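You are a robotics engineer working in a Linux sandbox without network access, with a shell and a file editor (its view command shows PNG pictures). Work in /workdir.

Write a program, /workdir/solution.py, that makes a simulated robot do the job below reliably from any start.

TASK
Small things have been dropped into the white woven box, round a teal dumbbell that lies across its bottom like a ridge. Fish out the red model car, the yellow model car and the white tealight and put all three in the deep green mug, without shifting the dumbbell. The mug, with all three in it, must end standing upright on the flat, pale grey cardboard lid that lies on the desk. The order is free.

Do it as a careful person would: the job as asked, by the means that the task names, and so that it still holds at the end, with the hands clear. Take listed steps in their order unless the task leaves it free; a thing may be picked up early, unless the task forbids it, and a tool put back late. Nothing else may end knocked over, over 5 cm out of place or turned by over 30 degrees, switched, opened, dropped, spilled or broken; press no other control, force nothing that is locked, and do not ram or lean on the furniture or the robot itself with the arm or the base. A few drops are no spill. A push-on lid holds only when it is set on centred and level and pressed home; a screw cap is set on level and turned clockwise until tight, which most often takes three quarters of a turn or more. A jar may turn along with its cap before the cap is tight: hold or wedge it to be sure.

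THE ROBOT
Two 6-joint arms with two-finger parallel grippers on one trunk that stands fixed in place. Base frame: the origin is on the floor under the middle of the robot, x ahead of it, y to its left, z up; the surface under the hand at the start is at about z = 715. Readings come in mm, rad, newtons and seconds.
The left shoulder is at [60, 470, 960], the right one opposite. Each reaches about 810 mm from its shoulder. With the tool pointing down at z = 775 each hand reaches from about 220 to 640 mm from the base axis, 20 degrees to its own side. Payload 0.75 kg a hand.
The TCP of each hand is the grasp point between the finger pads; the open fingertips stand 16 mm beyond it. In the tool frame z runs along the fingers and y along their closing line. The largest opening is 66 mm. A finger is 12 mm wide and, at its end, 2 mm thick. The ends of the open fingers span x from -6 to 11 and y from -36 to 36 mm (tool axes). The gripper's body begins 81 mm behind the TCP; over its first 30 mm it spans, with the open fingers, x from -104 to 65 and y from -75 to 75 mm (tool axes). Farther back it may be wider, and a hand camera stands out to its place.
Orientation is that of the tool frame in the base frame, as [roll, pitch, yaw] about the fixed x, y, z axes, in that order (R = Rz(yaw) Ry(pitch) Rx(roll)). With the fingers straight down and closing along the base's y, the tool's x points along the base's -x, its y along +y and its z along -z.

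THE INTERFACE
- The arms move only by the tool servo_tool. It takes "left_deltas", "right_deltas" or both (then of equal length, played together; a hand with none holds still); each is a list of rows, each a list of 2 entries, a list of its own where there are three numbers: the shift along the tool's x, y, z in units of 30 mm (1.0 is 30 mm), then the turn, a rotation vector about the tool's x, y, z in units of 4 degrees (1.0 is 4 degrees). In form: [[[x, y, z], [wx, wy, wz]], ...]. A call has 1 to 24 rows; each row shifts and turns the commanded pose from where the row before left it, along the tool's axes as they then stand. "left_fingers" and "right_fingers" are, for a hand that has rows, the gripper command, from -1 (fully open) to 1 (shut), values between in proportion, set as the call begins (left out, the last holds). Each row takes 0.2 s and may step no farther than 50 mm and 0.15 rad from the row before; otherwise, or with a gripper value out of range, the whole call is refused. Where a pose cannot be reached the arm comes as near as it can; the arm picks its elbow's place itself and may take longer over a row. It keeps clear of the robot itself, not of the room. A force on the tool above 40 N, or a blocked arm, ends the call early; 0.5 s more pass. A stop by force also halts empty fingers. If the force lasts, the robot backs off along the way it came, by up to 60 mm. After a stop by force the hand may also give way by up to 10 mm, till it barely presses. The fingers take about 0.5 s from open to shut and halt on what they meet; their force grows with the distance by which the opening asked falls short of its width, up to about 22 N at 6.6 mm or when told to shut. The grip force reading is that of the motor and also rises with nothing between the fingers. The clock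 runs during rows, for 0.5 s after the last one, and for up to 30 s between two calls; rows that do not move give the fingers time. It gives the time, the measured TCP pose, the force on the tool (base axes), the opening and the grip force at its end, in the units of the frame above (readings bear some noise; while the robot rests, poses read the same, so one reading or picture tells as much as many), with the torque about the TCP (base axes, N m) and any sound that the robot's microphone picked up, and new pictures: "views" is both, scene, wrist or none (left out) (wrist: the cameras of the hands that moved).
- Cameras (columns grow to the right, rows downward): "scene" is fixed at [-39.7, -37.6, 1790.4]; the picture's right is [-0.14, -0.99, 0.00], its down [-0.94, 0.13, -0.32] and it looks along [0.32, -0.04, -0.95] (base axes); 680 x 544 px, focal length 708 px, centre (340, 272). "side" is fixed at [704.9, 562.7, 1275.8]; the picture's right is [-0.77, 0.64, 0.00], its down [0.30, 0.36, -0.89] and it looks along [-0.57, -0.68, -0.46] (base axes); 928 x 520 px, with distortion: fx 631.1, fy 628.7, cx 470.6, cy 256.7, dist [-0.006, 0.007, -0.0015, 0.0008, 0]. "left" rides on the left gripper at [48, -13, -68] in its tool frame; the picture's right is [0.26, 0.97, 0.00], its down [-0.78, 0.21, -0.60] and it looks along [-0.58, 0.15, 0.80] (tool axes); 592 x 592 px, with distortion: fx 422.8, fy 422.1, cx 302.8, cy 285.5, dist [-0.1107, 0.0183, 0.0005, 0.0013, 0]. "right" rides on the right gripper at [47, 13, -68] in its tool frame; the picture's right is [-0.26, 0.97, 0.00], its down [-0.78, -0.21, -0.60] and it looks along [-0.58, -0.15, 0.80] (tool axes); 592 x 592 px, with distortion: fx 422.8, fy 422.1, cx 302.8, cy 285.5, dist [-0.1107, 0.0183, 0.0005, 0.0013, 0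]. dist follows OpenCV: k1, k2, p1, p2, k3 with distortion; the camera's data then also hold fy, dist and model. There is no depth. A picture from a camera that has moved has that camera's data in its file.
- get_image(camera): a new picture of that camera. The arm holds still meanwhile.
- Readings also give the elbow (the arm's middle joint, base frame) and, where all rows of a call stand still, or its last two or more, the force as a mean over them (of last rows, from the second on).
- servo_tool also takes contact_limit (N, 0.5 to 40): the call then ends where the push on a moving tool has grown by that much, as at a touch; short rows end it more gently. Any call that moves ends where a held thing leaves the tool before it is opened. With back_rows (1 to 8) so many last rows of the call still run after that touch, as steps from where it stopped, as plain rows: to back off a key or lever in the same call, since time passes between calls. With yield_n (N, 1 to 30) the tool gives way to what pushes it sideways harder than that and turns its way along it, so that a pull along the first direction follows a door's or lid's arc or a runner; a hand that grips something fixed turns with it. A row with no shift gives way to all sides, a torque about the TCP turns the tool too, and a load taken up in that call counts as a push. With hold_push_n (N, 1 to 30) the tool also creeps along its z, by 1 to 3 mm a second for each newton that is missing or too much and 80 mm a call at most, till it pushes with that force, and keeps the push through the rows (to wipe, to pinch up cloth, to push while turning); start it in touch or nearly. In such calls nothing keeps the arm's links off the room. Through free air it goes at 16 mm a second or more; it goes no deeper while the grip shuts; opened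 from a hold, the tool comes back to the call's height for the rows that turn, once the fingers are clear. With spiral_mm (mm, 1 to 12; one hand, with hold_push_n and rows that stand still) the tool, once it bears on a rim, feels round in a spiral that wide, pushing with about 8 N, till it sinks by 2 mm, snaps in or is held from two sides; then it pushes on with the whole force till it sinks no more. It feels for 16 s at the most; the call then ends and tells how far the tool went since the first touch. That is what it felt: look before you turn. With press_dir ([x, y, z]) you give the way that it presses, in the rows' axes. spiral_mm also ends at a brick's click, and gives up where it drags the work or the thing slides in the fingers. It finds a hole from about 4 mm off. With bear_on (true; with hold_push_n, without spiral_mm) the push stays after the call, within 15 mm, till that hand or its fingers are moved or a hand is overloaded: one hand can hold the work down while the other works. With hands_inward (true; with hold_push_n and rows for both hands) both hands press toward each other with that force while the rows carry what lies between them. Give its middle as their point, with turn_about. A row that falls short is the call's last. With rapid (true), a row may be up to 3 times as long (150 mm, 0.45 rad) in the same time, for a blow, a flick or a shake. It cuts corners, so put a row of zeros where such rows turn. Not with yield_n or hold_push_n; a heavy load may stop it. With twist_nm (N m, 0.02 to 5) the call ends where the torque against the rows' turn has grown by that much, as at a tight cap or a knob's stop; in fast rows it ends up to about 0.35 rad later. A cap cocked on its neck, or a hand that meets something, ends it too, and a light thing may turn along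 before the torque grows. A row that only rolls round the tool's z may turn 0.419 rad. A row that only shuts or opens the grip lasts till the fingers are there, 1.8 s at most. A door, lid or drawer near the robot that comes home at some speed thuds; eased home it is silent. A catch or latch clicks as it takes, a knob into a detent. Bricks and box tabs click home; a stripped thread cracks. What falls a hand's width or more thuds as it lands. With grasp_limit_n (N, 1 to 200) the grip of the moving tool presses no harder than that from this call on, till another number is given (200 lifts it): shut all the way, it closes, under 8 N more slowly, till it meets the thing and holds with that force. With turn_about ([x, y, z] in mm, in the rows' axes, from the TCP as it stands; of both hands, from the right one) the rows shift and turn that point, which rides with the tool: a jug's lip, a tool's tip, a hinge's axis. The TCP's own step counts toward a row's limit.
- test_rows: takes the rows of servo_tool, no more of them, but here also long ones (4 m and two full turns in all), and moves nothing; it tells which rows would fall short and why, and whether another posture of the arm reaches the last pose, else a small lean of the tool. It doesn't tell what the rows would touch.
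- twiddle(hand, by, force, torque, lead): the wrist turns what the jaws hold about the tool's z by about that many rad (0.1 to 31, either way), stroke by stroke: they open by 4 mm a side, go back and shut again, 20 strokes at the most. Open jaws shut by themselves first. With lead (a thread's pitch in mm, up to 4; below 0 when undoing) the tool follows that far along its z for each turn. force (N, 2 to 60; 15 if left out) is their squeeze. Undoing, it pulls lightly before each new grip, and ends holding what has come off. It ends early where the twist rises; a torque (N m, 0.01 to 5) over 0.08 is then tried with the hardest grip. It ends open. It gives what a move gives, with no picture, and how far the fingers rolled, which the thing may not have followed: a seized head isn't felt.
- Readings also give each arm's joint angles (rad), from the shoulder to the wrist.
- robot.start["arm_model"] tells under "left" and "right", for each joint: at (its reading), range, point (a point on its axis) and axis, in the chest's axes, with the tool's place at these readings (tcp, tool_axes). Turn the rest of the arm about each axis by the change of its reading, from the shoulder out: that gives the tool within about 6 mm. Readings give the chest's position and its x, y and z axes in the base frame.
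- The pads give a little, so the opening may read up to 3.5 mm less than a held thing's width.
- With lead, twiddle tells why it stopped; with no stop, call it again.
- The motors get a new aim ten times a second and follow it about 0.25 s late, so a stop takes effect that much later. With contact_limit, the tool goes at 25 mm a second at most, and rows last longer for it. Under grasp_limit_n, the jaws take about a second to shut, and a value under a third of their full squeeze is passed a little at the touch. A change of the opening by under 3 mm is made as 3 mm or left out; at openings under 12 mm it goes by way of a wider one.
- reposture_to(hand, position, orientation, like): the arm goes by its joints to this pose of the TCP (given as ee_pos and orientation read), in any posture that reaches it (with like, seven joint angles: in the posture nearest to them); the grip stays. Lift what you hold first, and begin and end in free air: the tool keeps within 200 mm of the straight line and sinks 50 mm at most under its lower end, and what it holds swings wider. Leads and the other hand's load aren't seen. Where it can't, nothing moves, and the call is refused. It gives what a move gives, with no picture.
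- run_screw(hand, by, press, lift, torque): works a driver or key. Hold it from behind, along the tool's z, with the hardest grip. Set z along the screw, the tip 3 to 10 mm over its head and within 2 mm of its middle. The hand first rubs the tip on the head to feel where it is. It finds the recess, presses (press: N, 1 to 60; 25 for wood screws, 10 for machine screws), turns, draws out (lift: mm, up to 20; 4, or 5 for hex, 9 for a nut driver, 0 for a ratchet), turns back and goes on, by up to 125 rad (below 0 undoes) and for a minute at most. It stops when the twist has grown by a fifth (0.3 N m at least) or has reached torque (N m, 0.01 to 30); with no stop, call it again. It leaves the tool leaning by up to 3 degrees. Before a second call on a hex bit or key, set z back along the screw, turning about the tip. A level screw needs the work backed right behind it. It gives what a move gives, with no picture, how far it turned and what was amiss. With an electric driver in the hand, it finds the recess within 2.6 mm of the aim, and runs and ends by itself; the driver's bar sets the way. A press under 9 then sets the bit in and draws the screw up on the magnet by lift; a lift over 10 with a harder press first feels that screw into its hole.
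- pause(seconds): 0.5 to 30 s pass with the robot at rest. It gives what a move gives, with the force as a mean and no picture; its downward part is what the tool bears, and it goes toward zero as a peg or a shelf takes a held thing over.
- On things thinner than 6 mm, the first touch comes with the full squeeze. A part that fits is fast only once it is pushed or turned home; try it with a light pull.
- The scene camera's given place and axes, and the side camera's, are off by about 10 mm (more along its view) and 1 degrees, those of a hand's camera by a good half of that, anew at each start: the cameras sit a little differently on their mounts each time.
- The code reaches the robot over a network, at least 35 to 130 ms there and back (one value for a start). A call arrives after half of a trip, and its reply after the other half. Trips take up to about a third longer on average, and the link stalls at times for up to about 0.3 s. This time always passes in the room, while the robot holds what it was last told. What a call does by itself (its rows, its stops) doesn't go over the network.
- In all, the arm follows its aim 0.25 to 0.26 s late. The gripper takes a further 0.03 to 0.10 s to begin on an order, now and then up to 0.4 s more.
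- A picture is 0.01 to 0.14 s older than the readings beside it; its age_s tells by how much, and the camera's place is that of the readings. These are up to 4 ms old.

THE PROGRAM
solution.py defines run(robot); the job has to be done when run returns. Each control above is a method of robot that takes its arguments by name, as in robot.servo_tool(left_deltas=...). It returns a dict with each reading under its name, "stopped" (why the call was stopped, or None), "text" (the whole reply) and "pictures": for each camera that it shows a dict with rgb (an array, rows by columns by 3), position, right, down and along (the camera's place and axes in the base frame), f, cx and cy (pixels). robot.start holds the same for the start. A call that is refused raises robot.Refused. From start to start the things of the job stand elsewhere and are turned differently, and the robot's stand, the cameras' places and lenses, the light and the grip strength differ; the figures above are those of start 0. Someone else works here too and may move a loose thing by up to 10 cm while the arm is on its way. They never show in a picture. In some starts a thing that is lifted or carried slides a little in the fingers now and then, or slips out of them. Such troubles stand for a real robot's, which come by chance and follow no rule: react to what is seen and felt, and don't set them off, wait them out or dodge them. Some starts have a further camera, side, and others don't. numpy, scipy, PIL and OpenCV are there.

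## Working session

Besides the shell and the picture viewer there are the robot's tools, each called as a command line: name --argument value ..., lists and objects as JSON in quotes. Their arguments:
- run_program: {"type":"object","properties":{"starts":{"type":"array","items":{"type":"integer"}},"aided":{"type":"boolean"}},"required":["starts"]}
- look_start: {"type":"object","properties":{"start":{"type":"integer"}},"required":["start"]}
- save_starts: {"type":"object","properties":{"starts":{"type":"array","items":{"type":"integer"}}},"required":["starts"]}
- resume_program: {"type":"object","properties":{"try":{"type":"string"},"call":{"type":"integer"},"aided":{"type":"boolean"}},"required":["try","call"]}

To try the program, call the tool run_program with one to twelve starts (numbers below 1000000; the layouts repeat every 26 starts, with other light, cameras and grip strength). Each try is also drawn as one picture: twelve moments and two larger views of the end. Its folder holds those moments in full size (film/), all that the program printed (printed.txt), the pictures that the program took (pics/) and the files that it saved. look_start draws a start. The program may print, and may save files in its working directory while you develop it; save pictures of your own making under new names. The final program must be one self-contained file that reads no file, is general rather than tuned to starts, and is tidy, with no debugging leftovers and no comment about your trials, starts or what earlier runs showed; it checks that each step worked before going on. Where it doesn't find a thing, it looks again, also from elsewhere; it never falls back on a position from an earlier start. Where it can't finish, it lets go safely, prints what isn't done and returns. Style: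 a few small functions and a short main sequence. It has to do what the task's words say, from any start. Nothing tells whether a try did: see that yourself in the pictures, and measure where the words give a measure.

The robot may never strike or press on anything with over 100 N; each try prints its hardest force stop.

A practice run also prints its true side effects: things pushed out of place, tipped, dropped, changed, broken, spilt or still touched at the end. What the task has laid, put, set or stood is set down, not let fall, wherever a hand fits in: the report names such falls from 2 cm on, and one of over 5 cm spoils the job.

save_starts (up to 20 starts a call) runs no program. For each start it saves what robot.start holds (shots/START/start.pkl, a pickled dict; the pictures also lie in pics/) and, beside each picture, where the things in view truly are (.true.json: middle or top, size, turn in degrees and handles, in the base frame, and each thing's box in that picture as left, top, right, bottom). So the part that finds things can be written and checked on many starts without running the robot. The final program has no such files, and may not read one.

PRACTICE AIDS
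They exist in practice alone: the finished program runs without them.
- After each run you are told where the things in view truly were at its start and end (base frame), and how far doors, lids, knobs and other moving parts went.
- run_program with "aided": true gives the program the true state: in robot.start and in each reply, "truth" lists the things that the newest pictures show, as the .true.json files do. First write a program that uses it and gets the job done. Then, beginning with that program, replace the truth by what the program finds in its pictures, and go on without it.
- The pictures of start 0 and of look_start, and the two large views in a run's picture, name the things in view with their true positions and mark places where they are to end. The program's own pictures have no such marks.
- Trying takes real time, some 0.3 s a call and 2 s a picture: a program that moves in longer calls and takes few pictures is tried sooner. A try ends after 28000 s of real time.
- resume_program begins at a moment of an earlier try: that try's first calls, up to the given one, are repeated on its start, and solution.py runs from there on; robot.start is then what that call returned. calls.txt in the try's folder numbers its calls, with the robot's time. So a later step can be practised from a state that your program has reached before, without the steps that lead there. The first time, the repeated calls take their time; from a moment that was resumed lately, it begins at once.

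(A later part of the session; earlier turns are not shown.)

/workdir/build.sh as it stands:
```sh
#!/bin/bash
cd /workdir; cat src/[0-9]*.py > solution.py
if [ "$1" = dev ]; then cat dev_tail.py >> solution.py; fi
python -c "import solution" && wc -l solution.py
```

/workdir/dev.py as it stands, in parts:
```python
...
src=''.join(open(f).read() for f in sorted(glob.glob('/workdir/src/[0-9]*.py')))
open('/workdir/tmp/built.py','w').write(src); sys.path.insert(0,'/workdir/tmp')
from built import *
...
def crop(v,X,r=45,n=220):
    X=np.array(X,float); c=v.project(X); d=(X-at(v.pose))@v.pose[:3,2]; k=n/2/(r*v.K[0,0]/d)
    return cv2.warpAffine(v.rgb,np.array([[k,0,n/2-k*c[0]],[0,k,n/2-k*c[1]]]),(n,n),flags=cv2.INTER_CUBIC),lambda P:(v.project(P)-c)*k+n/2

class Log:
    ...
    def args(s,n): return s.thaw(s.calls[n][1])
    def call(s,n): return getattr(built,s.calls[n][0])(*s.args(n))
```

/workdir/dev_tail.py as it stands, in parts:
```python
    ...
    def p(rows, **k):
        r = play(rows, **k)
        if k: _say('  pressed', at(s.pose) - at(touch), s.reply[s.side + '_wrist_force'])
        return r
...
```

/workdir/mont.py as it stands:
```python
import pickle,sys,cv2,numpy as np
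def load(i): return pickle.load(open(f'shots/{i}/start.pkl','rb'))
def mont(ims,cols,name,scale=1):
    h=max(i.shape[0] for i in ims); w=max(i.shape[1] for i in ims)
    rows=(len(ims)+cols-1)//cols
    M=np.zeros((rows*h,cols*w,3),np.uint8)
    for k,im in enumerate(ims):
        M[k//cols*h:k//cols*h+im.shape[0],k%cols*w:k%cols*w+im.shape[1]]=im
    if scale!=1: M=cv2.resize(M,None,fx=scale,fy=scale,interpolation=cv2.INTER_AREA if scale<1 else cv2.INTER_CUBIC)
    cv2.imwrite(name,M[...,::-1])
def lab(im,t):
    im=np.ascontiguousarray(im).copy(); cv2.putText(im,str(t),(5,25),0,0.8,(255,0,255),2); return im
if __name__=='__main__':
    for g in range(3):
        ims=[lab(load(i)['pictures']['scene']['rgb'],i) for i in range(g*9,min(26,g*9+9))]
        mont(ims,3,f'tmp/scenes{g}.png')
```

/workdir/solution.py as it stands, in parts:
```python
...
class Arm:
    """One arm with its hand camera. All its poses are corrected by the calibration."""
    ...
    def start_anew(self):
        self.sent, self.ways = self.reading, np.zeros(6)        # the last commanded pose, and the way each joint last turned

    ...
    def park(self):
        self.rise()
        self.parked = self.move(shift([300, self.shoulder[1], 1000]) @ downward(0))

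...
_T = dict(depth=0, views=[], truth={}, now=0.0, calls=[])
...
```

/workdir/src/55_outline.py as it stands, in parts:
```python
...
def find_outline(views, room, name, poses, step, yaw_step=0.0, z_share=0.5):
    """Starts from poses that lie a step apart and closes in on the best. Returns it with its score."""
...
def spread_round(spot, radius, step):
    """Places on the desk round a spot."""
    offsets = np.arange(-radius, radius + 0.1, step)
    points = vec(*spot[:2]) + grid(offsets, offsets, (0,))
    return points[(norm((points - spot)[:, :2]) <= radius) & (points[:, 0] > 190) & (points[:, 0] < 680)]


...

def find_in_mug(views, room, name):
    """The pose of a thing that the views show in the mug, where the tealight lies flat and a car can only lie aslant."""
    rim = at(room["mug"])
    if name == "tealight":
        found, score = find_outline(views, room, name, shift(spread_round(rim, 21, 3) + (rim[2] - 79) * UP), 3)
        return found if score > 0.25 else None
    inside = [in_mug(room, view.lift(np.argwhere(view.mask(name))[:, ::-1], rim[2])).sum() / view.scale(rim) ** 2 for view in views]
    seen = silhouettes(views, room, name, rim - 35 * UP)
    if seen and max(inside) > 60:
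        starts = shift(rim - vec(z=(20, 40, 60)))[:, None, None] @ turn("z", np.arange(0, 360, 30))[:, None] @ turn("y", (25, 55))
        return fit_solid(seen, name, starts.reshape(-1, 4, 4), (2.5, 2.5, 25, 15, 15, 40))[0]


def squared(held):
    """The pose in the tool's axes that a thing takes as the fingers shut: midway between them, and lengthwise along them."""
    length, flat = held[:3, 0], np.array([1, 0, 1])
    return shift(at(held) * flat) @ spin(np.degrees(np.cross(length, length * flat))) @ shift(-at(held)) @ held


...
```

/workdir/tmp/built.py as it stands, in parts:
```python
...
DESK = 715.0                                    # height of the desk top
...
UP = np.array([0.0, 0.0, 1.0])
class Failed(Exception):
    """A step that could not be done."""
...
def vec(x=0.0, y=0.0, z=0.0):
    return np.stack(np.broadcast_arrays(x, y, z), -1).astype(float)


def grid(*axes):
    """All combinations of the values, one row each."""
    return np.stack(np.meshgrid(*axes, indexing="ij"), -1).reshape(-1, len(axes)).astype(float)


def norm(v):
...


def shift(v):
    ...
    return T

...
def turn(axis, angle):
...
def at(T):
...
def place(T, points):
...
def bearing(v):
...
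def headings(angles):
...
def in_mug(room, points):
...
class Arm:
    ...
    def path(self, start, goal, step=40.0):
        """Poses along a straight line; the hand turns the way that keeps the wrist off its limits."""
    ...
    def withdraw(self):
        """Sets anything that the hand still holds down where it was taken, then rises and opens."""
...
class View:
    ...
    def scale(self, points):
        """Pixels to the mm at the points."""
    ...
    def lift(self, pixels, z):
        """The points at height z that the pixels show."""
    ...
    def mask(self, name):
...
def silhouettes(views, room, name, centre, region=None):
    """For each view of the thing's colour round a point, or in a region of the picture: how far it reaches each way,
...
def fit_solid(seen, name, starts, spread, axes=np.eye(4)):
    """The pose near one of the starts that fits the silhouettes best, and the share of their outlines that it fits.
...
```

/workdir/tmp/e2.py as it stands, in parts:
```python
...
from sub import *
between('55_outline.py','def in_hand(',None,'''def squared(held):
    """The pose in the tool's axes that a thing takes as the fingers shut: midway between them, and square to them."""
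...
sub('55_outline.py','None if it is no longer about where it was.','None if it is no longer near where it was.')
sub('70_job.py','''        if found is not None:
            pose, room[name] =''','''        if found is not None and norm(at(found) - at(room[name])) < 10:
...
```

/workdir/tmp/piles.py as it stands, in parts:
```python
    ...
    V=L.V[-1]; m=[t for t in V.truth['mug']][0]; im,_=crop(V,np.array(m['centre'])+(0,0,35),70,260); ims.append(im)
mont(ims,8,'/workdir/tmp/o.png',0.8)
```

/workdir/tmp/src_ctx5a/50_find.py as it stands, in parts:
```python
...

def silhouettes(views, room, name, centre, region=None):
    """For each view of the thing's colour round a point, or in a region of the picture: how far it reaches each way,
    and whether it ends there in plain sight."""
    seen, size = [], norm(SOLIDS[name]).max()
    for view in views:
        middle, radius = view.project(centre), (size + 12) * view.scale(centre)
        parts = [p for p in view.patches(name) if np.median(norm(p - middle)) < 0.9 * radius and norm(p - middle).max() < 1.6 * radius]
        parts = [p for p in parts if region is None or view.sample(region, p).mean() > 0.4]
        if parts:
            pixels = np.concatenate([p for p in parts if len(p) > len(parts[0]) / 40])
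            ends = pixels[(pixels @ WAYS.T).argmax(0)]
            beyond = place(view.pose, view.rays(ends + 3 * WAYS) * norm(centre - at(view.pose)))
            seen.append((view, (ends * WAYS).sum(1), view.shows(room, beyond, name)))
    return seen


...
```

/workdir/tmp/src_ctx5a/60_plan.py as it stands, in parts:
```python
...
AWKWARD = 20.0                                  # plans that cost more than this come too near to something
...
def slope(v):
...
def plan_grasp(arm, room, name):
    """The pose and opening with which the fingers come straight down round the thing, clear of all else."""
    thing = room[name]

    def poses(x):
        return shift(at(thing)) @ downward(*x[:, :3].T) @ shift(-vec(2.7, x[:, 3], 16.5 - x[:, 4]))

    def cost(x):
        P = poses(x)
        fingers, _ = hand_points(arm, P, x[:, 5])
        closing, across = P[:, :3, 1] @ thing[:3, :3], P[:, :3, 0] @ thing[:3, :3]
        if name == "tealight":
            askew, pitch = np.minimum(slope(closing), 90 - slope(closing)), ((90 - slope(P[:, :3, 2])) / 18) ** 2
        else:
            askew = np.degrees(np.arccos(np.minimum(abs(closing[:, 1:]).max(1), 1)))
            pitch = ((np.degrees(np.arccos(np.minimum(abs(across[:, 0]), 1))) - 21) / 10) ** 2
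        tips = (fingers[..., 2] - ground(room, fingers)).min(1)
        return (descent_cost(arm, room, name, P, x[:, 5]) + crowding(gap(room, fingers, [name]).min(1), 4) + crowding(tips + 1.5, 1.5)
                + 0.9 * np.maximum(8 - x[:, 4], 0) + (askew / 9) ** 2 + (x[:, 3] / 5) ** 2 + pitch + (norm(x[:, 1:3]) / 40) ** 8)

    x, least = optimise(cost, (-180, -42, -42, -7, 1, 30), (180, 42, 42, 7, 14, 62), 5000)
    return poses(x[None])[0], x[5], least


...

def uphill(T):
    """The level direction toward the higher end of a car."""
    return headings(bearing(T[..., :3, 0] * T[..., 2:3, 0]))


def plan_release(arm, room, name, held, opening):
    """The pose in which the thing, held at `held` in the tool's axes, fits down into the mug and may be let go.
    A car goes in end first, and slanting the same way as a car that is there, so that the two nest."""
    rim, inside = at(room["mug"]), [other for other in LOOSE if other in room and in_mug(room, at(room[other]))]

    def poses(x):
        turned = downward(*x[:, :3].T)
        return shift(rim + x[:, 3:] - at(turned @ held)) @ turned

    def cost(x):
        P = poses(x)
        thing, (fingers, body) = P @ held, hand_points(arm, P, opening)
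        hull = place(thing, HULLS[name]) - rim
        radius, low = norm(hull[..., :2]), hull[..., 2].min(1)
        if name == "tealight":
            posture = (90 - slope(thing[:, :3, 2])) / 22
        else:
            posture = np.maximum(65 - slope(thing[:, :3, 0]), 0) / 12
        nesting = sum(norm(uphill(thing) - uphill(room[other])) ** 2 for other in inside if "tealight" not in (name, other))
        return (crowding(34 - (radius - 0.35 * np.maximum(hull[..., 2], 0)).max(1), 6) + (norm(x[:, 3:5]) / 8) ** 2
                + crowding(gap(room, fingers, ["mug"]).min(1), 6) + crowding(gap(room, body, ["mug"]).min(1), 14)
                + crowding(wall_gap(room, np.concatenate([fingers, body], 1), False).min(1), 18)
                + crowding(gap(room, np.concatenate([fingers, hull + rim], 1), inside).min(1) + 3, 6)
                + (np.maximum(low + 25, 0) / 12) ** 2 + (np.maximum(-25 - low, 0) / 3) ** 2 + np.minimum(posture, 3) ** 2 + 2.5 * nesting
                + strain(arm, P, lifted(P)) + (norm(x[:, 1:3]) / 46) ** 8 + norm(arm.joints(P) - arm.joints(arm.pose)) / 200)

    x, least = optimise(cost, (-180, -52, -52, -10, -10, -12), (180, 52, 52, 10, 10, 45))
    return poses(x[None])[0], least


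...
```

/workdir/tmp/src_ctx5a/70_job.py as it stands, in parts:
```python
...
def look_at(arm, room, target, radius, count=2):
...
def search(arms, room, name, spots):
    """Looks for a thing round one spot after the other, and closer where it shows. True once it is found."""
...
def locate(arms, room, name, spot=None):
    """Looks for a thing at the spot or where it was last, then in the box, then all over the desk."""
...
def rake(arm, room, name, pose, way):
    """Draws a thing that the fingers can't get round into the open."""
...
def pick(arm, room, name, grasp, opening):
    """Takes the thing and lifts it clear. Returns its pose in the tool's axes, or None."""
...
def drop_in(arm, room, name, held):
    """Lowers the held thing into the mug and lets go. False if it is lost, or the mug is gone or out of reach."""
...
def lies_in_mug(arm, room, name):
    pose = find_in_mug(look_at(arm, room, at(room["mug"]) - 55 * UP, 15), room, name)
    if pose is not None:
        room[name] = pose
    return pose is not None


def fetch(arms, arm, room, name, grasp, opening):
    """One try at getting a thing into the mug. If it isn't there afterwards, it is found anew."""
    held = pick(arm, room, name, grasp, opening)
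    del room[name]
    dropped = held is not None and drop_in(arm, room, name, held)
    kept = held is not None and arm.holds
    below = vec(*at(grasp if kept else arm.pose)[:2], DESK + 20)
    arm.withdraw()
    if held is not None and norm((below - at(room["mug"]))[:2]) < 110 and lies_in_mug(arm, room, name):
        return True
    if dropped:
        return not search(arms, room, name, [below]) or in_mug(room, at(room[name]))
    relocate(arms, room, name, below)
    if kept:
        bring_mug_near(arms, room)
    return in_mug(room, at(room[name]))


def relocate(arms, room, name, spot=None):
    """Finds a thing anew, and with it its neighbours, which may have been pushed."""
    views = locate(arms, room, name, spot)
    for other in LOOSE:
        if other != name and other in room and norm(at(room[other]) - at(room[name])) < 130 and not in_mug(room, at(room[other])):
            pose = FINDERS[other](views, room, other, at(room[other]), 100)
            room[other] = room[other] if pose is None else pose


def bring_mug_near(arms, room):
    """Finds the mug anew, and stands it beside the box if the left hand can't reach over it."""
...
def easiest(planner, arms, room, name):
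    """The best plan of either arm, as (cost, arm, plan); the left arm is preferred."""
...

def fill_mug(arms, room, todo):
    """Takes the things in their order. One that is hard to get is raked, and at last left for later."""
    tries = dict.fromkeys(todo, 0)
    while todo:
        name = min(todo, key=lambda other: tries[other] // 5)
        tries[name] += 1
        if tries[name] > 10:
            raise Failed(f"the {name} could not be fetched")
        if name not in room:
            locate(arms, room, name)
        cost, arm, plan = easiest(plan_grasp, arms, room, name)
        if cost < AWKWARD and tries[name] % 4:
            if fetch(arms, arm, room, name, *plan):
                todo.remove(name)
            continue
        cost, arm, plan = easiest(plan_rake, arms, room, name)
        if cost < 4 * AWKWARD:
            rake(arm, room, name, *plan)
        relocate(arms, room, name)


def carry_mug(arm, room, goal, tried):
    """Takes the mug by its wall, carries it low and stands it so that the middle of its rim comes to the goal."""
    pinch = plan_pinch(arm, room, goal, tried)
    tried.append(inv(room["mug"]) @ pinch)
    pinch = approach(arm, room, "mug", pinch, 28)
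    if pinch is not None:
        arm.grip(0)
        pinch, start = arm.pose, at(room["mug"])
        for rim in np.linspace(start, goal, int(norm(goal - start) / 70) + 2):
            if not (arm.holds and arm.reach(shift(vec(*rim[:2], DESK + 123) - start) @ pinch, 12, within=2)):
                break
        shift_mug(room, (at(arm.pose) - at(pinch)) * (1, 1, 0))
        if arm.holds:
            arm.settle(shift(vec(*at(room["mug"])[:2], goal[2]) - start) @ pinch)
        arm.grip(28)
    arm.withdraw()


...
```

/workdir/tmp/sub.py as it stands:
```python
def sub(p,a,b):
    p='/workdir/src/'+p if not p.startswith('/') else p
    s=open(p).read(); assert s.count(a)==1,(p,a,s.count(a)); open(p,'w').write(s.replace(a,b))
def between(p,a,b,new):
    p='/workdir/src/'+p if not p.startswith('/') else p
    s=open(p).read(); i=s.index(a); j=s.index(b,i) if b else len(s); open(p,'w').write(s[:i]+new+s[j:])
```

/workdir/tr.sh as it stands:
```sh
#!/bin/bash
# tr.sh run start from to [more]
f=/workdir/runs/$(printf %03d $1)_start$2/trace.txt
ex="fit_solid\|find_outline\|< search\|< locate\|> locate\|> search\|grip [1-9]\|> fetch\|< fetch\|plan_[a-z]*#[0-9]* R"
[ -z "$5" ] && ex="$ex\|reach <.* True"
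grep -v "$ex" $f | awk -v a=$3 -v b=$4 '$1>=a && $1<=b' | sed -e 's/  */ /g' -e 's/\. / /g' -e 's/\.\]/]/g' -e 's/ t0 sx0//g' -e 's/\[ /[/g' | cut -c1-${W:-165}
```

```bash
cd /workdir && cp -r src tmp/src_ctx6a && cat > tmp/e1.py <<'EOF'
import sys; sys.path.insert(0,'/workdir/tmp')
from sub import *
# A: depth
sub('60_plan.py','+ 0.9 * np.maximum(8 - x[:, 4], 0) +','+ 0.9 * (5.5 - x[:, 4]) +')
sub('60_plan.py','(180, 42, 42, 7, 14, 62)','(180, 42, 42, 7, 5.5, 62)')
# B1
between('55_outline.py','def find_in_mug','def squared','''def find_in_mug(views, room, name):
    """The pose of a thing that the views show in the mug, where the tealight lies flat and a car may lie or stand any way."""
    rim = at(room["mug"])
    if name == "tealight":
        found, score = find_outline(views, room, name, shift(spread_round(rim, 21, 3) + (rim[2] - 79) * UP), 3)
        return found if score > 0.25 else None
    inside = [in_mug(room, view.lift(np.argwhere(view.mask(name))[:, ::-1], rim[2])).sum() / view.scale(rim) ** 2 for view in views]
    postures = turn("z", np.arange(0, 360, 30))[:, None, None] @ turn("y", (15, 40, 65, 90))[:, None] @ turn("x", (0, 90))
    fits = [fit_solid(seen, name, shift(centre) @ postures.reshape(-1, 4, 4), (10, 10, 25, 15, 15, 40))
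            for centre in rim - vec(z=(-5, 15, 35, 55)) if (seen := silhouettes(views, room, name, centre))]
    if fits and max(inside) > 60:
        return max(fits, key=lambda fit: fit[1])[0]


''')
# B2
between('60_plan.py','def uphill','def plan_release','''def nesting(cars, other, rim):
    """How badly cars that go in end first fit another car in the mug: they should lie along it, and the steeper
    it stands, the more their upper ends should be on the side of its upper end."""
    def upward(T):
        return T[..., :3, 0] * np.sign(T[..., 2:3, 0])

    agreement = headings(bearing(upward(cars))) @ headings(bearing(at(other) + 31 * upward(other) - rim))
    return 6 * (1 - agreement ** 2) + (slope(other[:3, 0]) / 30) ** 2 * (1 - agreement)


''')
sub('60_plan.py','''    """The pose in which the thing, held at `held` in the tool's axes, fits down into the mug and may be let go.
    A car goes in end first, and slanting the same way as a car that is there, so that the two nest."""''','''    """The pose in which the thing, held at `held` in the tool's axes, fits down into the mug and may be let go."""''')
sub('60_plan.py','nesting = sum(norm(uphill(thing) - uphill(room[other])) ** 2 for other in inside if "tealight" not in (name, other))','misfit = sum(nesting(thing, room[other], rim) for other in inside if "tealight" not in (name, other))')
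sub('60_plan.py','+ 2.5 * nesting','+ misfit')
# B3
sub('70_job.py','look_at(arm, room, at(room["mug"]) - 55 * UP, 15), room, name)','look_at(arm, room, at(room["mug"]) - 55 * UP, 15, 3), room, name)')
between('70_job.py','def fetch','def relocate','''def fetch(arms, arm, room, name, grasp, opening):
    """One try at getting a thing into the mug, after which it is found anew. True if it is well inside."""
    held = pick(arm, room, name, grasp, opening)
    del room[name]
    dropped = held is not None and drop_in(arm, room, name, held)
    kept = held is not None and arm.holds
    below = vec(*at(grasp if kept else arm.pose)[:2], DESK + 20)
    arm.withdraw()
    if not (norm((below - at(room["mug"]))[:2]) < 110 and lies_in_mug(arm, room, name)):
        if not dropped:
            relocate(arms, room, name, below)
        elif not search(arms, room, name, [below]):
            return True                         # it is hidden under the others
    if kept:
        bring_mug_near(arms, room)
    return in_mug(room, at(room[name])) and room[name][2, 3] < room["mug"][2, 3] - 8


''')
between('70_job.py','def fill_mug','def carry_mug','''def fill_mug(arms, room, todo):
    """Takes the things in their order. One that is hard to get is raked, and at last left for later;
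    one that comes to lie high on the others is dropped in anew if the fingers can get at it."""
    tries = dict.fromkeys(todo, 0)
    while todo:
        name = min(todo, key=lambda other: tries[other] // 5)
        tries[name] += 1
        if name not in room:
            locate(arms, room, name)
        cost, arm, plan = easiest(plan_grasp, arms, room, name)
        inside = in_mug(room, at(room[name]))
        if inside and (cost > AWKWARD or tries[name] > 7):
            todo.remove(name)
        elif tries[name] > 10:
            raise Failed(f"the {name} could not be fetched")
        elif cost < AWKWARD and (inside or tries[name] % 4):
            if fetch(arms, arm, room, name, *plan):
                todo.remove(name)
        else:
            cost, arm, plan = easiest(plan_rake, arms, room, name)
            if cost < 4 * AWKWARD:
                rake(arm, room, name, *plan)
            relocate(arms, room, name)


''')
EOF
python tmp/e1.py && ./build.sh dev && cat > tmp/inmug.py <<'EOF'
import sys,re,os; sys.path.insert(0,'/workdir')
from dev import *
def uphill(T): return headings(bearing(T[..., :3, 0] * T[..., 2:3, 0]))
for r in map(int,sys.argv[1:]):
  for d in sorted(glob.glob('/workdir/runs/%03d_start*'%r)):
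    if not os.path.exists(d+'/log.pkl'): continue
    s=int(d.split('start')[1]); L=Log(r,s)
    for n,(f,a) in enumerate(L.calls):
        if f=='find_in_mug':
            V,room,name=L.args(n)
            if name=='tealight': continue
            m=V[0].truth['mug'][0]; c=np.array(m['centre'])+vec(*(-19*headings(m['yaw'])),48)
            cars=[t for t in V[0].truth.get('model car',[]) if norm(np.array(t['centre'])[:2]-c[:2])<45]
            t0=time.time(); T=L.call(n)
            if T is None: print(r,s,name,None); continue
            f=lambda T: 'None' if T is None else '%s sl%2.0f up%4.0f'%((at(T)-at(room['mug'])).round(),slope(T[:3,0]),bearing(uphill(T)))
            g=''
            if T[2,3]>room['mug'][2,3]-25:
                room[name]=T; p=plan_grasp(L.arms['left'],room,name); g='GRASP %.1f open %.0f'%(p[2],p[1])
            print(r,s,name[:3],f(T),'| true',*['%s y%.0f t%.0f'%((np.array(t['centre'])-c).round(),t['yaw'],t['tilt']) for t in cars],g)
EOF
python tmp/inmug.py 15 16 17
```

```text
1392 solution.py
15 74 red [  0.  -2. -59.] sl38 up -20 | true [ -3.  -3. -58.] y162 t31 
15 74 yel [ -1.  -1. -36.] sl28 up -13 | true [ -2.   0. -30.] y-12 t29 [ -3.  -3. -58.] y162 t32 
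16 53 yel [ -8.   4. -38.] sl62 up 102 | true [-10.  11. -43.] y101 t117 
16 53 red [ 10.  -7. -26.] sl42 up  60 | true [ -6.  12. -46.] y109 t127 [  4.  -2. -22.] y-118 t78 
16 57 red [  3.  -0. -40.] sl53 up 175 | true [ -0.   5. -58.] y174 t76 
16 57 yel [  3.  -1. -42.] sl47 up  10 | true [ -3.  -4. -29.] y12 t30 [ -0.   4. -58.] y174 t75 
16 59 red [  1.  -1. -56.] sl15 up 113 | true [  1.   1. -58.] y115 t3 
16 59 yel [ -0.  -1. -37.] sl 9 up -61 | true [ -0.   2. -34.] y-59 t10 [  1.   2. -58.] y116 t5 
16 67 red [ -0.   1. -43.] sl15 up-156 | true [  2.   1. -40.] y-156 t12 
16 67 yel [  0.  -1. -23.] sl23 up  40 | true [  2.  -1. -17.] y-151 t8 [  2.   1. -41.] y-155 t13 GRASP 43.9 open 50
16 69 yel [ -0.  -0. -63.] sl35 up -41 | true [  0.   6. -58.] y-42 t36 
17 104 red [  2.  -3. -60.] sl35 up -89 | true [ -2.   2. -58.] y90 t25 
17 104 yel [  5.   0. -31.] sl14 up -30 | true [  1.   2. -33.] y-29 t17 [ -1.   1. -58.] y92 t22 
17 105 red [ -4.   7. -55.] sl88 up 110 | true [-11.  15. -57.] y-33 t90 
17 105 yel [ -3. -10.  19.] sl60 up-102 | true [ -6. -13.   2.] y-103 t37 [-11.  15. -57.] y-9 t90 GRASP 1.4 open 52
17 107 red [ -4.   1. -61.] sl16 up -36 | true [ -2.   1. -59.] y148 t16 
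17 107 yel [ -4.  -1. -35.] sl 8 up -34 | true [ -3.  -1. -34.] y-32 t10 [ -3.   1. -59.] y148 t17 
17 109 red [ -1.   1. -53.] sl37 up  11 | true [ -1.  -2. -58.] y-168 t17 
17 109 yel [  2.   1. -39.] sl10 up-160 | true [ -0.  -2. -34.] y19 t11 [ -0.  -2. -58.] y-167 t17 
17 110 red [  3.  -3. -65.] sl15 up-171 | true [  1.  -1. -58.] y-170 t7 
17 110 yel [  4. -16. -20.] sl56 up -49 | true [  2.  -7. -15.] y-54 t54 [  1.  -1. -59.] y-170 t7 GRASP 18.9 open 61
17 113 red [  5.   2. -60.] sl17 up 165 | true [  1.  -1. -58.] y166 t7 
17 113 yel [  5.   3. -37.] sl 2 up-165 | true [  1.  -0. -35.] y15 t0 [  1.  -1. -59.] y166 t7 
17 114 red [ -1.  -4. -53.] sl20 up -55 | true [ -1.   0. -50.] y124 t19 
17 114 yel [ -1.  -5. -28.] sl11 up -58 | true [ -1.  -1. -26.] y-58 t11 [ -1.   0. -51.] y123 t18 
17 116 red [  4.   2. -65.] sl17 up-145 | true [  2.  -0. -58.] y-142 t10 
17 116 yel [  7.  -9. -16.] sl52 up -50 | true [  5.  -4. -15.] y-48 t54 [  2.  -0. -58.] y-142 t10 GRASP 17.9 open 35
17 117 red [ -0. -14. -51.] sl68 up  -2 | true [ -2. -18. -53.] y176 t82 
17 117 yel [-11.   4. -34.] sl86 up  -1 | true [-15.  10. -39.] y-40 t82 [  3. -10. -57.] y-136 t43 
17 118 red [-11.  -4. -31.] sl82 up -19 | true [-16.  -8. -40.] y40 t90 
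17 118 yel [ 11.   3. -34.] sl80 up 115 | true [ 13.   5. -40.] y9 t90 [-15.  -6. -40.] y110 t90 
```

```bash
cd /workdir && cat > tmp/t1.py <<'EOF'
import sys; sys.path.insert(0,'/workdir')
from dev import *
ims=[]
for r,s in((17,105),(17,110),(17,116)):
    L=Log(r,s); n=[n for n,(f,a) in enumerate(L.calls) if f=='find_in_mug'][-1]
    V,room,name=L.args(n); T=L.call(n); rim=at(room['mug'])
    postures = turn("z", np.arange(0, 360, 30))[:, None, None] @ turn("y", (15, 40, 65, 90))[:, None] @ turn("x", (0, 90))
    for c in rim-vec(z=(-5,15,35,55)):
        seen=silhouettes(V,room,name,c)
        if seen:
            F,sc=fit_solid(seen,name,shift(c)@postures.reshape(-1,4,4),(10,10,25,15,15,40)); print(s,c[2]-rim[2],len(seen),[int(f.sum()) for _,_,f in seen],at(F)-rim,slope(F[:3,0]).round(),round(sc,2))
    for v in V:
        for k in (0,1):
            im,pr=crop(v,rim,70,300)
            if k:
                w=types.SimpleNamespace(rgb=np.repeat(v.mask(name)[...,None],3,2).astype(np.uint8)*255,project=v.project,pose=v.pose,K=v.K); im,_=crop(w,rim,70,300)
            P=pr(place(T,grid((-31,31),(-14,14),(-5,5)))).astype(int)
            for i in range(8):
                for j in range(i):
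                    if bin(i^j).count('1')==1: cv2.line(im,tuple(map(int,P[i])),tuple(map(int,P[j])),(0,0,255),1)
            ims.append(lab(im,s))
mont(ims,4,'/workdir/tmp/o.png',1)
EOF
python tmp/t1.py
```

```text
105 5.0 1 [24] [ -2.7 -10.5  19.4] 60.0 0.79
110 5.0 2 [24, 24] [  4.3 -15.7 -19.5] 56.0 0.71
110 -15.0 2 [22, 15] [  4.2 -15.8 -19.6] 55.0 0.63
110 -35.0 2 [11, 11] [  4.2 -15.2 -16.4] 50.0 0.54
116 5.0 2 [24, 24] [  6.8  -8.8 -15.9] 52.0 0.79
116 -15.0 2 [24, 15] [  6.8  -8.9 -16.1] 51.0 0.74
116 -35.0 2 [12, 11] [  7.   -9.2 -15.3] 53.0 0.59
116 -55.0 1 [11] [  7.7 -12.3 -24.9] 54.0 0.67
```

View /workdir/tmp/o.png

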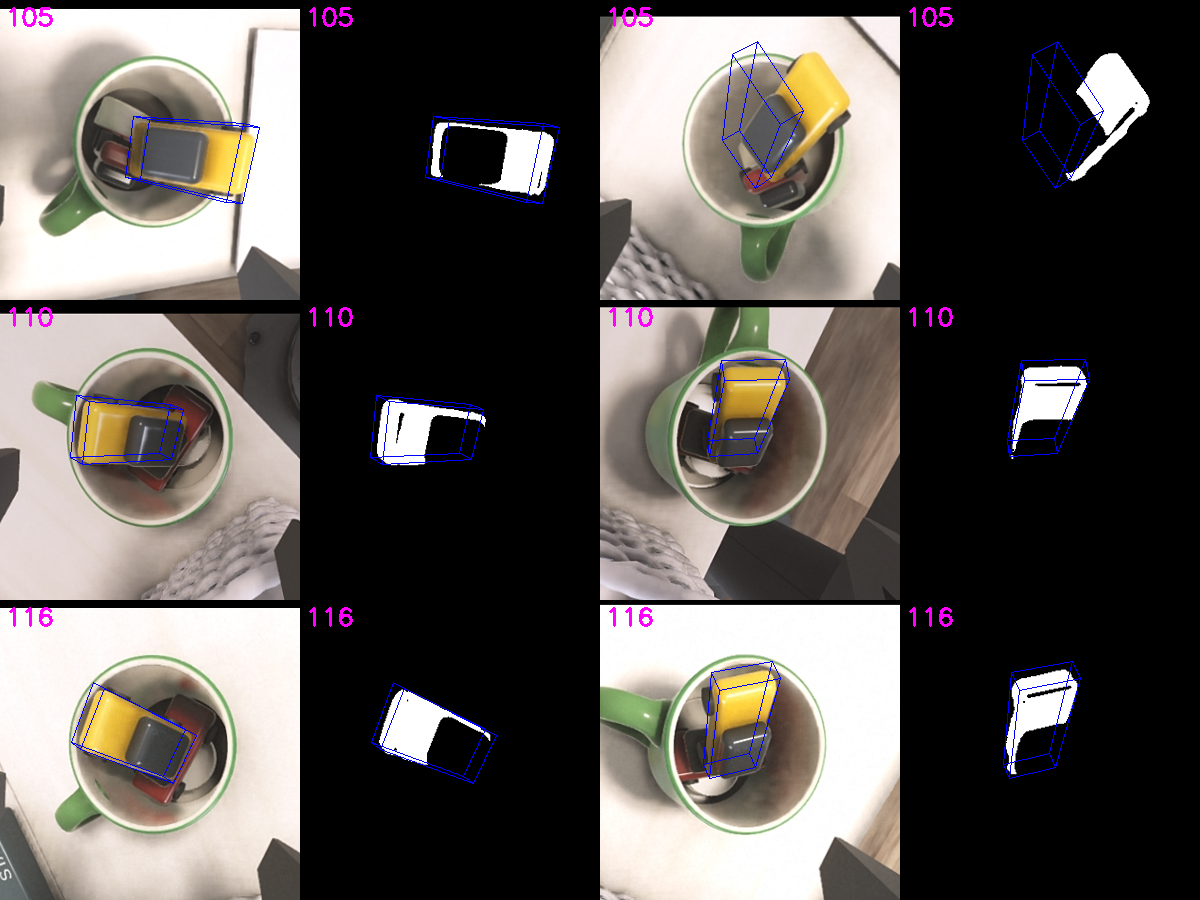

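```bash
cd /workdir && cat > tmp/e2.py <<'EOF'
import sys; sys.path.insert(0,'/workdir/tmp')
from sub import *
sub('50_find.py','def silhouettes(views, room, name, centre, region=None):','def silhouettes(views, room, name, centre, region=None, slack=12):')
sub('50_find.py','(size + 12) * view.scale(centre)','(size + slack) * view.scale(centre)')
sub('55_outline.py','silhouettes(views, room, name, centre))]','silhouettes(views, room, name, centre, slack=35))]')
EOF
python tmp/e2.py && ./build.sh dev && python tmp/inmug.py 11 15 16 17 2>&1 | cut -c1-170
```

```text
1392 solution.py
11 27 red [ -1.  -1. -54.] sl19 up -67 | true [ -2.   2. -50.] y113 t21 
11 27 yel [ -1.  -1. -26.] sl10 up -72 | true [ -1.   2. -24.] y-73 t11 [ -2.   2. -50.] y114 t21 
11 27 red car None
11 27 yel [  2.   0. -27.] sl 6 up -72 | true [ -1.   2. -24.] y-73 t11 [ -2.   2. -50.] y114 t21 
11 28 red [  1.  -1. -61.] sl33 up -21 | true [ -4.  -1. -58.] y160 t31 
11 28 yel [  2.   1. -32.] sl17 up -23 | true [ -2.   1. -31.] y-22 t21 [ -4.  -0. -58.] y162 t28 
11 28 red car None
11 28 yel [6. 0. 0.] sl45 up 156 | true [ -2.   1. -31.] y-22 t21 [ -4.  -0. -58.] y162 t28 GRASP 28.8 open 40
11 29 red [ -1.   6. -60.] sl35 up -28 | true [ -1.   7. -57.] y154 t46 
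11 29 yel [ -6.  -1. -30.] sl19 up -41 | true [ -8.  -3. -30.] y-40 t39 [ -1.   7. -57.] y154 t46 
11 29 red car None
11 29 yel [ -3.  -3. -29.] sl31 up -42 | true [ -8.  -3. -30.] y-40 t39 [ -1.   7. -57.] y154 t46 
11 31 red [  4.   4. -73.] sl23 up-162 | true [ -1.  -1. -58.] y-165 t18 
11 31 yel [ -1.   1. -38.] sl16 up  14 | true [ -0.  -2. -33.] y14 t11 [ -1.  -1. -58.] y-165 t18 
11 31 red car None
11 31 yel [  0.   0. -34.] sl18 up  12 | true [ -0.  -2. -33.] y14 t11 [ -1.  -1. -58.] y-165 t18 
11 33 red [  3.  10. -39.] sl78 up  48 | true [  2.  16. -41.] y-121 t94 
11 35 red [-11. -10. -31.] sl67 up 113 | true [-15.  -5. -41.] y22 t103 
11 35 yel [ 11.  14. -32.] sl85 up-173 | true [ 13.  13. -40.] y59 t91 [-11.  -4. -40.] y-41 t90 
11 35 red [ -3.  -3. -31.] sl77 up 169 | true [ 13.  13. -40.] y59 t91 [-11.  -4. -40.] y-41 t90 
11 35 yel [ 12.  13. -39.] sl86 up-160 | true [ 13.  13. -40.] y59 t91 [-11.  -4. -40.] y-41 t90 
11 36 red [ -9.   8. -31.] sl79 up 131 | true [-11.  12. -41.] y-48 t102 
11 36 yel [ -4. -27. -27.] sl41 up  37 | true [  2. -15. -40.] y-6 t85 [-10.  14. -40.] y-74 t90 
11 36 red [ -7.   8. -32.] sl86 up 155 | true [  2. -15. -40.] y-6 t85 [-10.  14. -40.] y-74 t90 
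11 36 yel [  4. -22. -25.] sl79 up  30 | true [  2. -15. -40.] y-6 t85 [-10.  14. -40.] y-74 t90 
11 46 red [  9.  -8. -39.] sl61 up  -8 | true [  4.  -8. -38.] y173 t63 
11 46 yel [  1.   5. -12.] sl16 up 171 | true [ -1.   6. -24.] y-6 t33 [  1.  -2. -51.] y179 t32 GRASP 66.4 open 44
11 46 red [  2. -12. -64.] sl88 up -63 | true [ -1.   6. -24.] y-6 t33 [  1.  -2. -51.] y179 t32 
11 46 yel [  0.   6. -28.] sl29 up  -9 | true [ -1.   6. -24.] y-6 t33 [  1.  -2. -51.] y179 t32 
15 74 red [  0.  -2. -59.] sl38 up -20 | true [ -3.  -3. -58.] y162 t31 
15 74 yel [ -1.  -1. -36.] sl28 up -13 | true [ -2.   0. -30.] y-12 t29 [ -3.  -3. -58.] y162 t32 
16 53 yel [ -8.   4. -38.] sl62 up 102 | true [-10.  11. -43.] y101 t117 
16 53 red [ 10.  -7. -26.] sl42 up  60 | true [ -6.  12. -46.] y109 t127 [  4.  -2. -22.] y-118 t78 
16 57 red [  3.  -0. -40.] sl53 up 175 | true [ -0.   5. -58.] y174 t76 
16 57 yel [  3.  -1. -42.] sl47 up  10 | true [ -3.  -4. -29.] y12 t30 [ -0.   4. -58.] y174 t75 
16 59 red [  1.  -1. -56.] sl15 up 113 | true [  1.   1. -58.] y115 t3 
16 59 yel [ -0.  -1. -37.] sl 9 up -61 | true [ -0.   2. -34.] y-59 t10 [  1.   2. -58.] y116 t5 
16 67 red [ -0.   1. -43.] sl15 up-156 | true [  2.   1. -40.] y-156 t12 
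16 67 yel [  0.  -1. -23.] sl23 up  40 | true [  2.  -1. -17.] y-151 t8 [  2.   1. -41.] y-155 t13 GRASP 42.7 open 47
16 69 yel [ -0.  -0. -63.] sl35 up -41 | true [  0.   6. -58.] y-42 t36 
17 104 red [  2.  -3. -60.] sl35 up -89 | true [ -2.   2. -58.] y90 t25 
17 104 yel [  5.   0. -31.] sl14 up -30 | true [  1.   2. -33.] y-29 t17 [ -1.   1. -58.] y92 t22 
17 105 red [ -4.   7. -55.] sl88 up 110 | true [-11.  15. -57.] y-33 t90 
17 105 yel [ -6. -21.  -9.] sl35 up-103 | true [ -6. -13.   2.] y-103 t37 [-11.  15. -57.] y-9 t90 GRASP 17.8 open 55
17 107 red [ -4.   1. -61.] sl16 up -36 | true [ -2.   1. -59.] y148 t16 
17 107 yel [ -4.  -1. -35.] sl 8 up -34 | true [ -3.  -1. -34.] y-32 t10 [ -3.   1. -59.] y148 t17 
17 109 red [ -1.   1. -53.] sl37 up  11 | true [ -1.  -2. -58.] y-168 t17 
17 109 yel [  2.   1. -39.] sl10 up-160 | true [ -0.  -2. -34.] y19 t11 [ -0.  -2. -58.] y-167 t17 
17 110 red [  3.  -3. -65.] sl15 up-171 | true [  1.  -1. -58.] y-170 t7 
17 110 yel [  4. -16. -20.] sl56 up -49 | true [  2.  -7. -15.] y-54 t54 [  1.  -1. -59.] y-170 t7 GRASP 16.9 open 60
17 113 red [  5.   2. -60.] sl17 up 165 | true [  1.  -1. -58.] y166 t7 
17 113 yel [  5.   3. -37.] sl 2 up-165 | true [  1.  -0. -35.] y15 t0 [  1.  -1. -59.] y166 t7 
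17 114 red [ -1.  -4. -53.] sl20 up -55 | true [ -1.   0. -50.] y124 t19 
17 114 yel [ -1.  -5. -28.] sl11 up -58 | true [ -1.  -1. -26.] y-58 t11 [ -1.   0. -51.] y123 t18 
17 116 red [  4.   2. -65.] sl17 up-145 | true [  2.  -0. -58.] y-142 t10 
17 116 yel [  7.  -9. -16.] sl52 up -50 | true [  5.  -4. -15.] y-48 t54 [  2.  -0. -58.] y-142 t10 GRASP 18.3 open 38
17 117 red [ -0. -14. -51.] sl68 up  -2 | true [ -2. -18. -53.] y176 t82 
17 117 yel [-11.   4. -34.] sl86 up  -1 | true [-15.  10. -39.] y-40 t82 [  3. -10. -57.] y-136 t43 
17 118 red [-11.  -4. -31.] sl82 up -19 | true [-16.  -8. -40.] y40 t90 
17 118 yel [ 11.   3. -34.] sl80 up 115 | true [ 13.   5. -40.] y9 t90 [-15.  -6. -40.] y110 t90 
```

```bash
cd /workdir && cat > tmp/e3.py <<'EOF'
import sys; sys.path.insert(0,'/workdir/tmp')
from sub import *
sub('70_job.py','room["mug"][2, 3] - 8','room["mug"][2, 3] - 12')
sub('70_job.py','- 55 * UP, 15, 3), room, name)','- 55 * UP, 15, 4), room, name)')
EOF
python tmp/e3.py && ./build.sh dev; ./tr.sh 17 105 330 420 | head -30; grep -n "" runs/017_start105/calls.txt | awk 'NR<3'
```

```text
1392 solution.py
 348 < carry_mug -> None 1s TRUE [278.7 -303 823 ] y128 t0
 353 find_lid#42 (v52 v53) lid [276 -300 727.1] 170 -> <[273.6 -298 726.4] y174> 2s TRUE [274 -300 721] y174 t0
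 360 find_mug#43 (v54 v55) mug [276.5 -300 808.3] 170 -> <[278.9 -302.9 824 ] y128> 1s TRUE [278.7 -303 823 ] y128 t0
 360 < stand_on_lid -> None 10s 
 369 peak MB 314
1:1 1.7 s servo_tool
2:2 6.0 s servo_tool
run 011 (starts 27,28,29,31-36,46): 7 ok; 32,34 died inside find_lid (memory? 4GB shared); 33 yellow car slid to corner (-86,109) -> needs rake. Mover slides ONE loose thing (never mug so far) over ~1s, stops at walls; yellow often ends in corner. Slip in 31 (tealight fell next to red car; 4 failed picks, 52N).
Arm stiffness ~1.3N/mm, friction ~+-12N (shoulder dead zone 2.1-2.6deg, elbow 1.2). Cars may stand vertical side by side in mug (fine). find_in_mug pose unreliable for height. tmp/sub.py: sub(), between() edit helpers. rep.py RUN = summary (keep terse!). run_program reply ~1.5k tokens/start.
```

```bash
cd /workdir
grep -n "find_in_mug\|> stand_on_lid\|grip 37\|grip 66" runs/017_start105/trace.txt | cut -c1-110 | tail -8; awk '$2>255 && $2<300' runs/017_start105/calls.txt | head -40 | tr '\n' ';'
```

```text
86:  202      grip 37 -> 36.8 at [ 302.7 -107.1  828.5] lag [-2.4  0.6 -7.2]
89:  206     grip 66 -> 65.8 at [ 302.9 -107.9  908.4] lag [-0.2 -3.6 21.1]
91:  213    find_in_mug#25 (v33 v34)  red car -> <[ 308.2 -106.6  750. ] y-49 t79 sx78> 0s TRUE [330. 230. 738
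126:  253      grip 37 -> 36.8 at [ 307.7 -111.2  835.3] lag [-2.5  0.8 -5.2]
129:  256     grip 66 -> 66.0 at [ 306.9 -112.   909.4] lag [ 0.5 -2.4 21.6]
130:  265    find_in_mug#35 (v39 v40)  yellow car -> None 0s TRUE [ 304. -131.  812.] y-103 t37 ; [ 299. -103.
135:  284  > stand_on_lid (L R) 
166:  348      grip 66 -> 65.8 at [ 315.7 -298.7  912.5] lag [2.1 0.3 4.9]
141 256.4 s servo_tool;142 261.3 s servo_tool;143 261.5 s get_image;144 264.8 s servo_tool;145 264.9 s get_image;146 266.7 s servo_tool;147 266.8 s get_image;148 268.9 s servo_tool;149 269.1 s get_image;150 274.8 s servo_tool;151 280.2 s servo_tool;152 280.4 s get_image;153 284.1 s servo_tool;154 284.3 s get_image;155 288.9 s servo_tool;156 290.1 s servo_tool;157 290.3 s get_image;158 293.5 s servo_tool;159 293.7 s get_image;160 298.4 s servo_tool;161 298.6 s get_image;
```

```bash
cd /workdir && cat > tmp/mkresume.py <<'EOF'
# usage: mkresume.py RUN START CALLNO(of logged call whose room is used) 'python body'
import sys,base64; sys.path.insert(0,'/workdir')
from dev import *
r,s,n=map(int,sys.argv[1:4]); L=Log(r,s)
room=[a for a in L.calls[n][1] if isinstance(a,dict)][0]
st={k:v for k,v in L.L['start'].items() if k!='truth'}
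blob=base64.b64encode(pickle.dumps((st,L.L['arms'],room))).decode()
open('/workdir/solution.py','a').write('''
import base64, types
def _run(robot):
    st, cal, room = pickle.loads(base64.b64decode(%r))
    arms = []
    for h in ("left", "right"):
        a = Arm(types.SimpleNamespace(start=st), h); a.robot, a.reply = robot, robot.start; a.offsets, a.mount = cal[h]; a.start_anew(); arms.append(a)
    arms[0].other, arms[1].other = arms[::-1]; arms[1].parked = True
    robot.robot.start = st
    _T['arms'] = {a.side: a for a in arms}
%s
    for arm in arms: arm.park()
''' % (blob, '\n'.join('    '+l for l in sys.argv[4].split(';'))))
EOF
./build.sh dev && python tmp/mkresume.py 17 105 35 'print(lies_in_mug(arms[0], room, "yellow car"), at(room["yellow car"]) - at(room["mug"]));fill_mug(arms, room, ["yellow car"]);stand_on_lid(arms, room)' && python -c "import solution"
```

```text
1392 solution.py
```

resume_program --try "017_start105" --call 141 --aided true

```text
start 105: the program ran to its end; ended at 601 s after 183 calls; force stops 0; side effects: none; picture: runs/018_start105/film.png
truly, at the start (base frame, mm): model car middle [330.0, 230.0, 738.0], turned -90.0 degrees; mug middle [300.0, -102.0, 762.0], turned 122.0 degrees; model car middle [290.0, 70.0, 738.0], turned -90.0 degrees; tealight middle [370.0, 70.0, 731.0], turned -90.0 degrees; box lid middle [274.0, -300.0, 721.0], turned 174.0 degrees; dumbbell middle [330.0, 150.0, 756.0], turned 0.0 degrees; woven box middle [330.0, 150.0, 782.0], turned -90.0 degrees; model car rear wheels middle [290.0, 89.0, 729.0], turned to -0.0 degrees (shut 0.0, open 360.0); model car front wheels middle [290.0, 51.0, 729.0], turned to -0.0 degrees (shut 0.0, open 360.0); model car front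 wheels middle [330.0, 211.0, 729.0], turned to -0.0 degrees (shut 0.0, open 360.0); model car rear wheels middle [330.0, 249.0, 729.0], turned to -0.0 degrees (shut 0.0, open 360.0); timer dial middle [524.0, -16.0, 759.0], turned to 0.0 degrees (shut 0.0, open 270.0); massage ball middle [560.0, 140.0, 752.0], turned -90.0 degrees; massage ball middle [560.0, 220.0, 752.0], turned -90.0 degrees; stretch timer middle [520.0, -50.0, 733.0], turned -90.0 degrees; ball tray middle [560.0, 180.0, 730.0], turned -90.0 degrees
truly, at the end (base frame, mm): model car middle [289.0, -302.0, 786.0], turned -94.0 degrees; mug middle [268.0, -288.0, 775.0], turned 131.0 degrees; model car middle [264.0, -297.0, 766.0], turned -4.0 degrees; tealight middle [291.0, -311.0, 754.0], turned -90.0 degrees; box lid middle [274.0, -300.0, 721.0], turned 174.0 degrees; dumbbell middle [330.0, 150.0, 756.0], turned 0.0 degrees; model car front wheels middle [278.0, -320.0, 789.0], turned to -87.4 degrees (shut 0.0, open 360.0); model car rear wheels middle [270.0, -297.0, 786.0], turned to 4.6 degrees (shut 0.0, open 360.0); model car rear wheels middle [281.0, -283.0, 781.0], turned to -184.7 degrees (shut 0.0, open 360.0); left pedal middle [620.0, -638.0, 896.0], turned to -0.0 degrees (shut 0.0, open 360.0); dumbbell middle [580.0, 450.0, 741.0], turned -6.0 degrees; woven box middle [330.0, 150.0, 782.0], turned -90.0 degrees; dumbbell middle [590.0, 350.0, 741.0], turned 5.0 degrees; face cloth middle [611.0, -371.0, 718.0], its own corners [[456.0, -213.0, 718.0], [453.0, -515.0, 718.0], [757.0, -523.0, 718.0], [759.0, -221.0, 718.0]], 100% lying open; massage ball middle [560.0, 220.0, 752.0], turned -90.0 degrees
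truly, parts that move: model car rear wheels turns from 0 (shut) to 360 (open) degrees: -0 at the start, -0 to -0 on the way, 0 at the end; model car front wheels turns from 0 (shut) to 360 (open) degrees: -0 at the start, -0 to -0 on the way, 0 at the end; model car front wheels turns from 0 (shut) to 360 (open) degrees: -0 at the start, -0 to -0 on the way, -0 at the end; model car rear wheels turns from 0 (shut) to 360 (open) degrees: -0 at the start, -0 to -0 on the way, -0 at the end; timer dial turns from 0 (shut) to 270 (open) degrees: 0 at the start, 0 to 0 on the way, 0 at the end; model car rear wheels turns from 0 (shut) to 360 (open) degrees: -0 at the start, -0 to 10.2 on the way, 7.3 at the end; start key slides from 0 (shut) to 2 (open) mm: -0 at the start, -0 to -0 on the way, -0 at the end; left pedal turns from 0 (shut) to 360 (open) degrees: -0 at the start, -0 to -0 on the way, -0 at the end
True [ -5.6 -20.6  -9.2]
```

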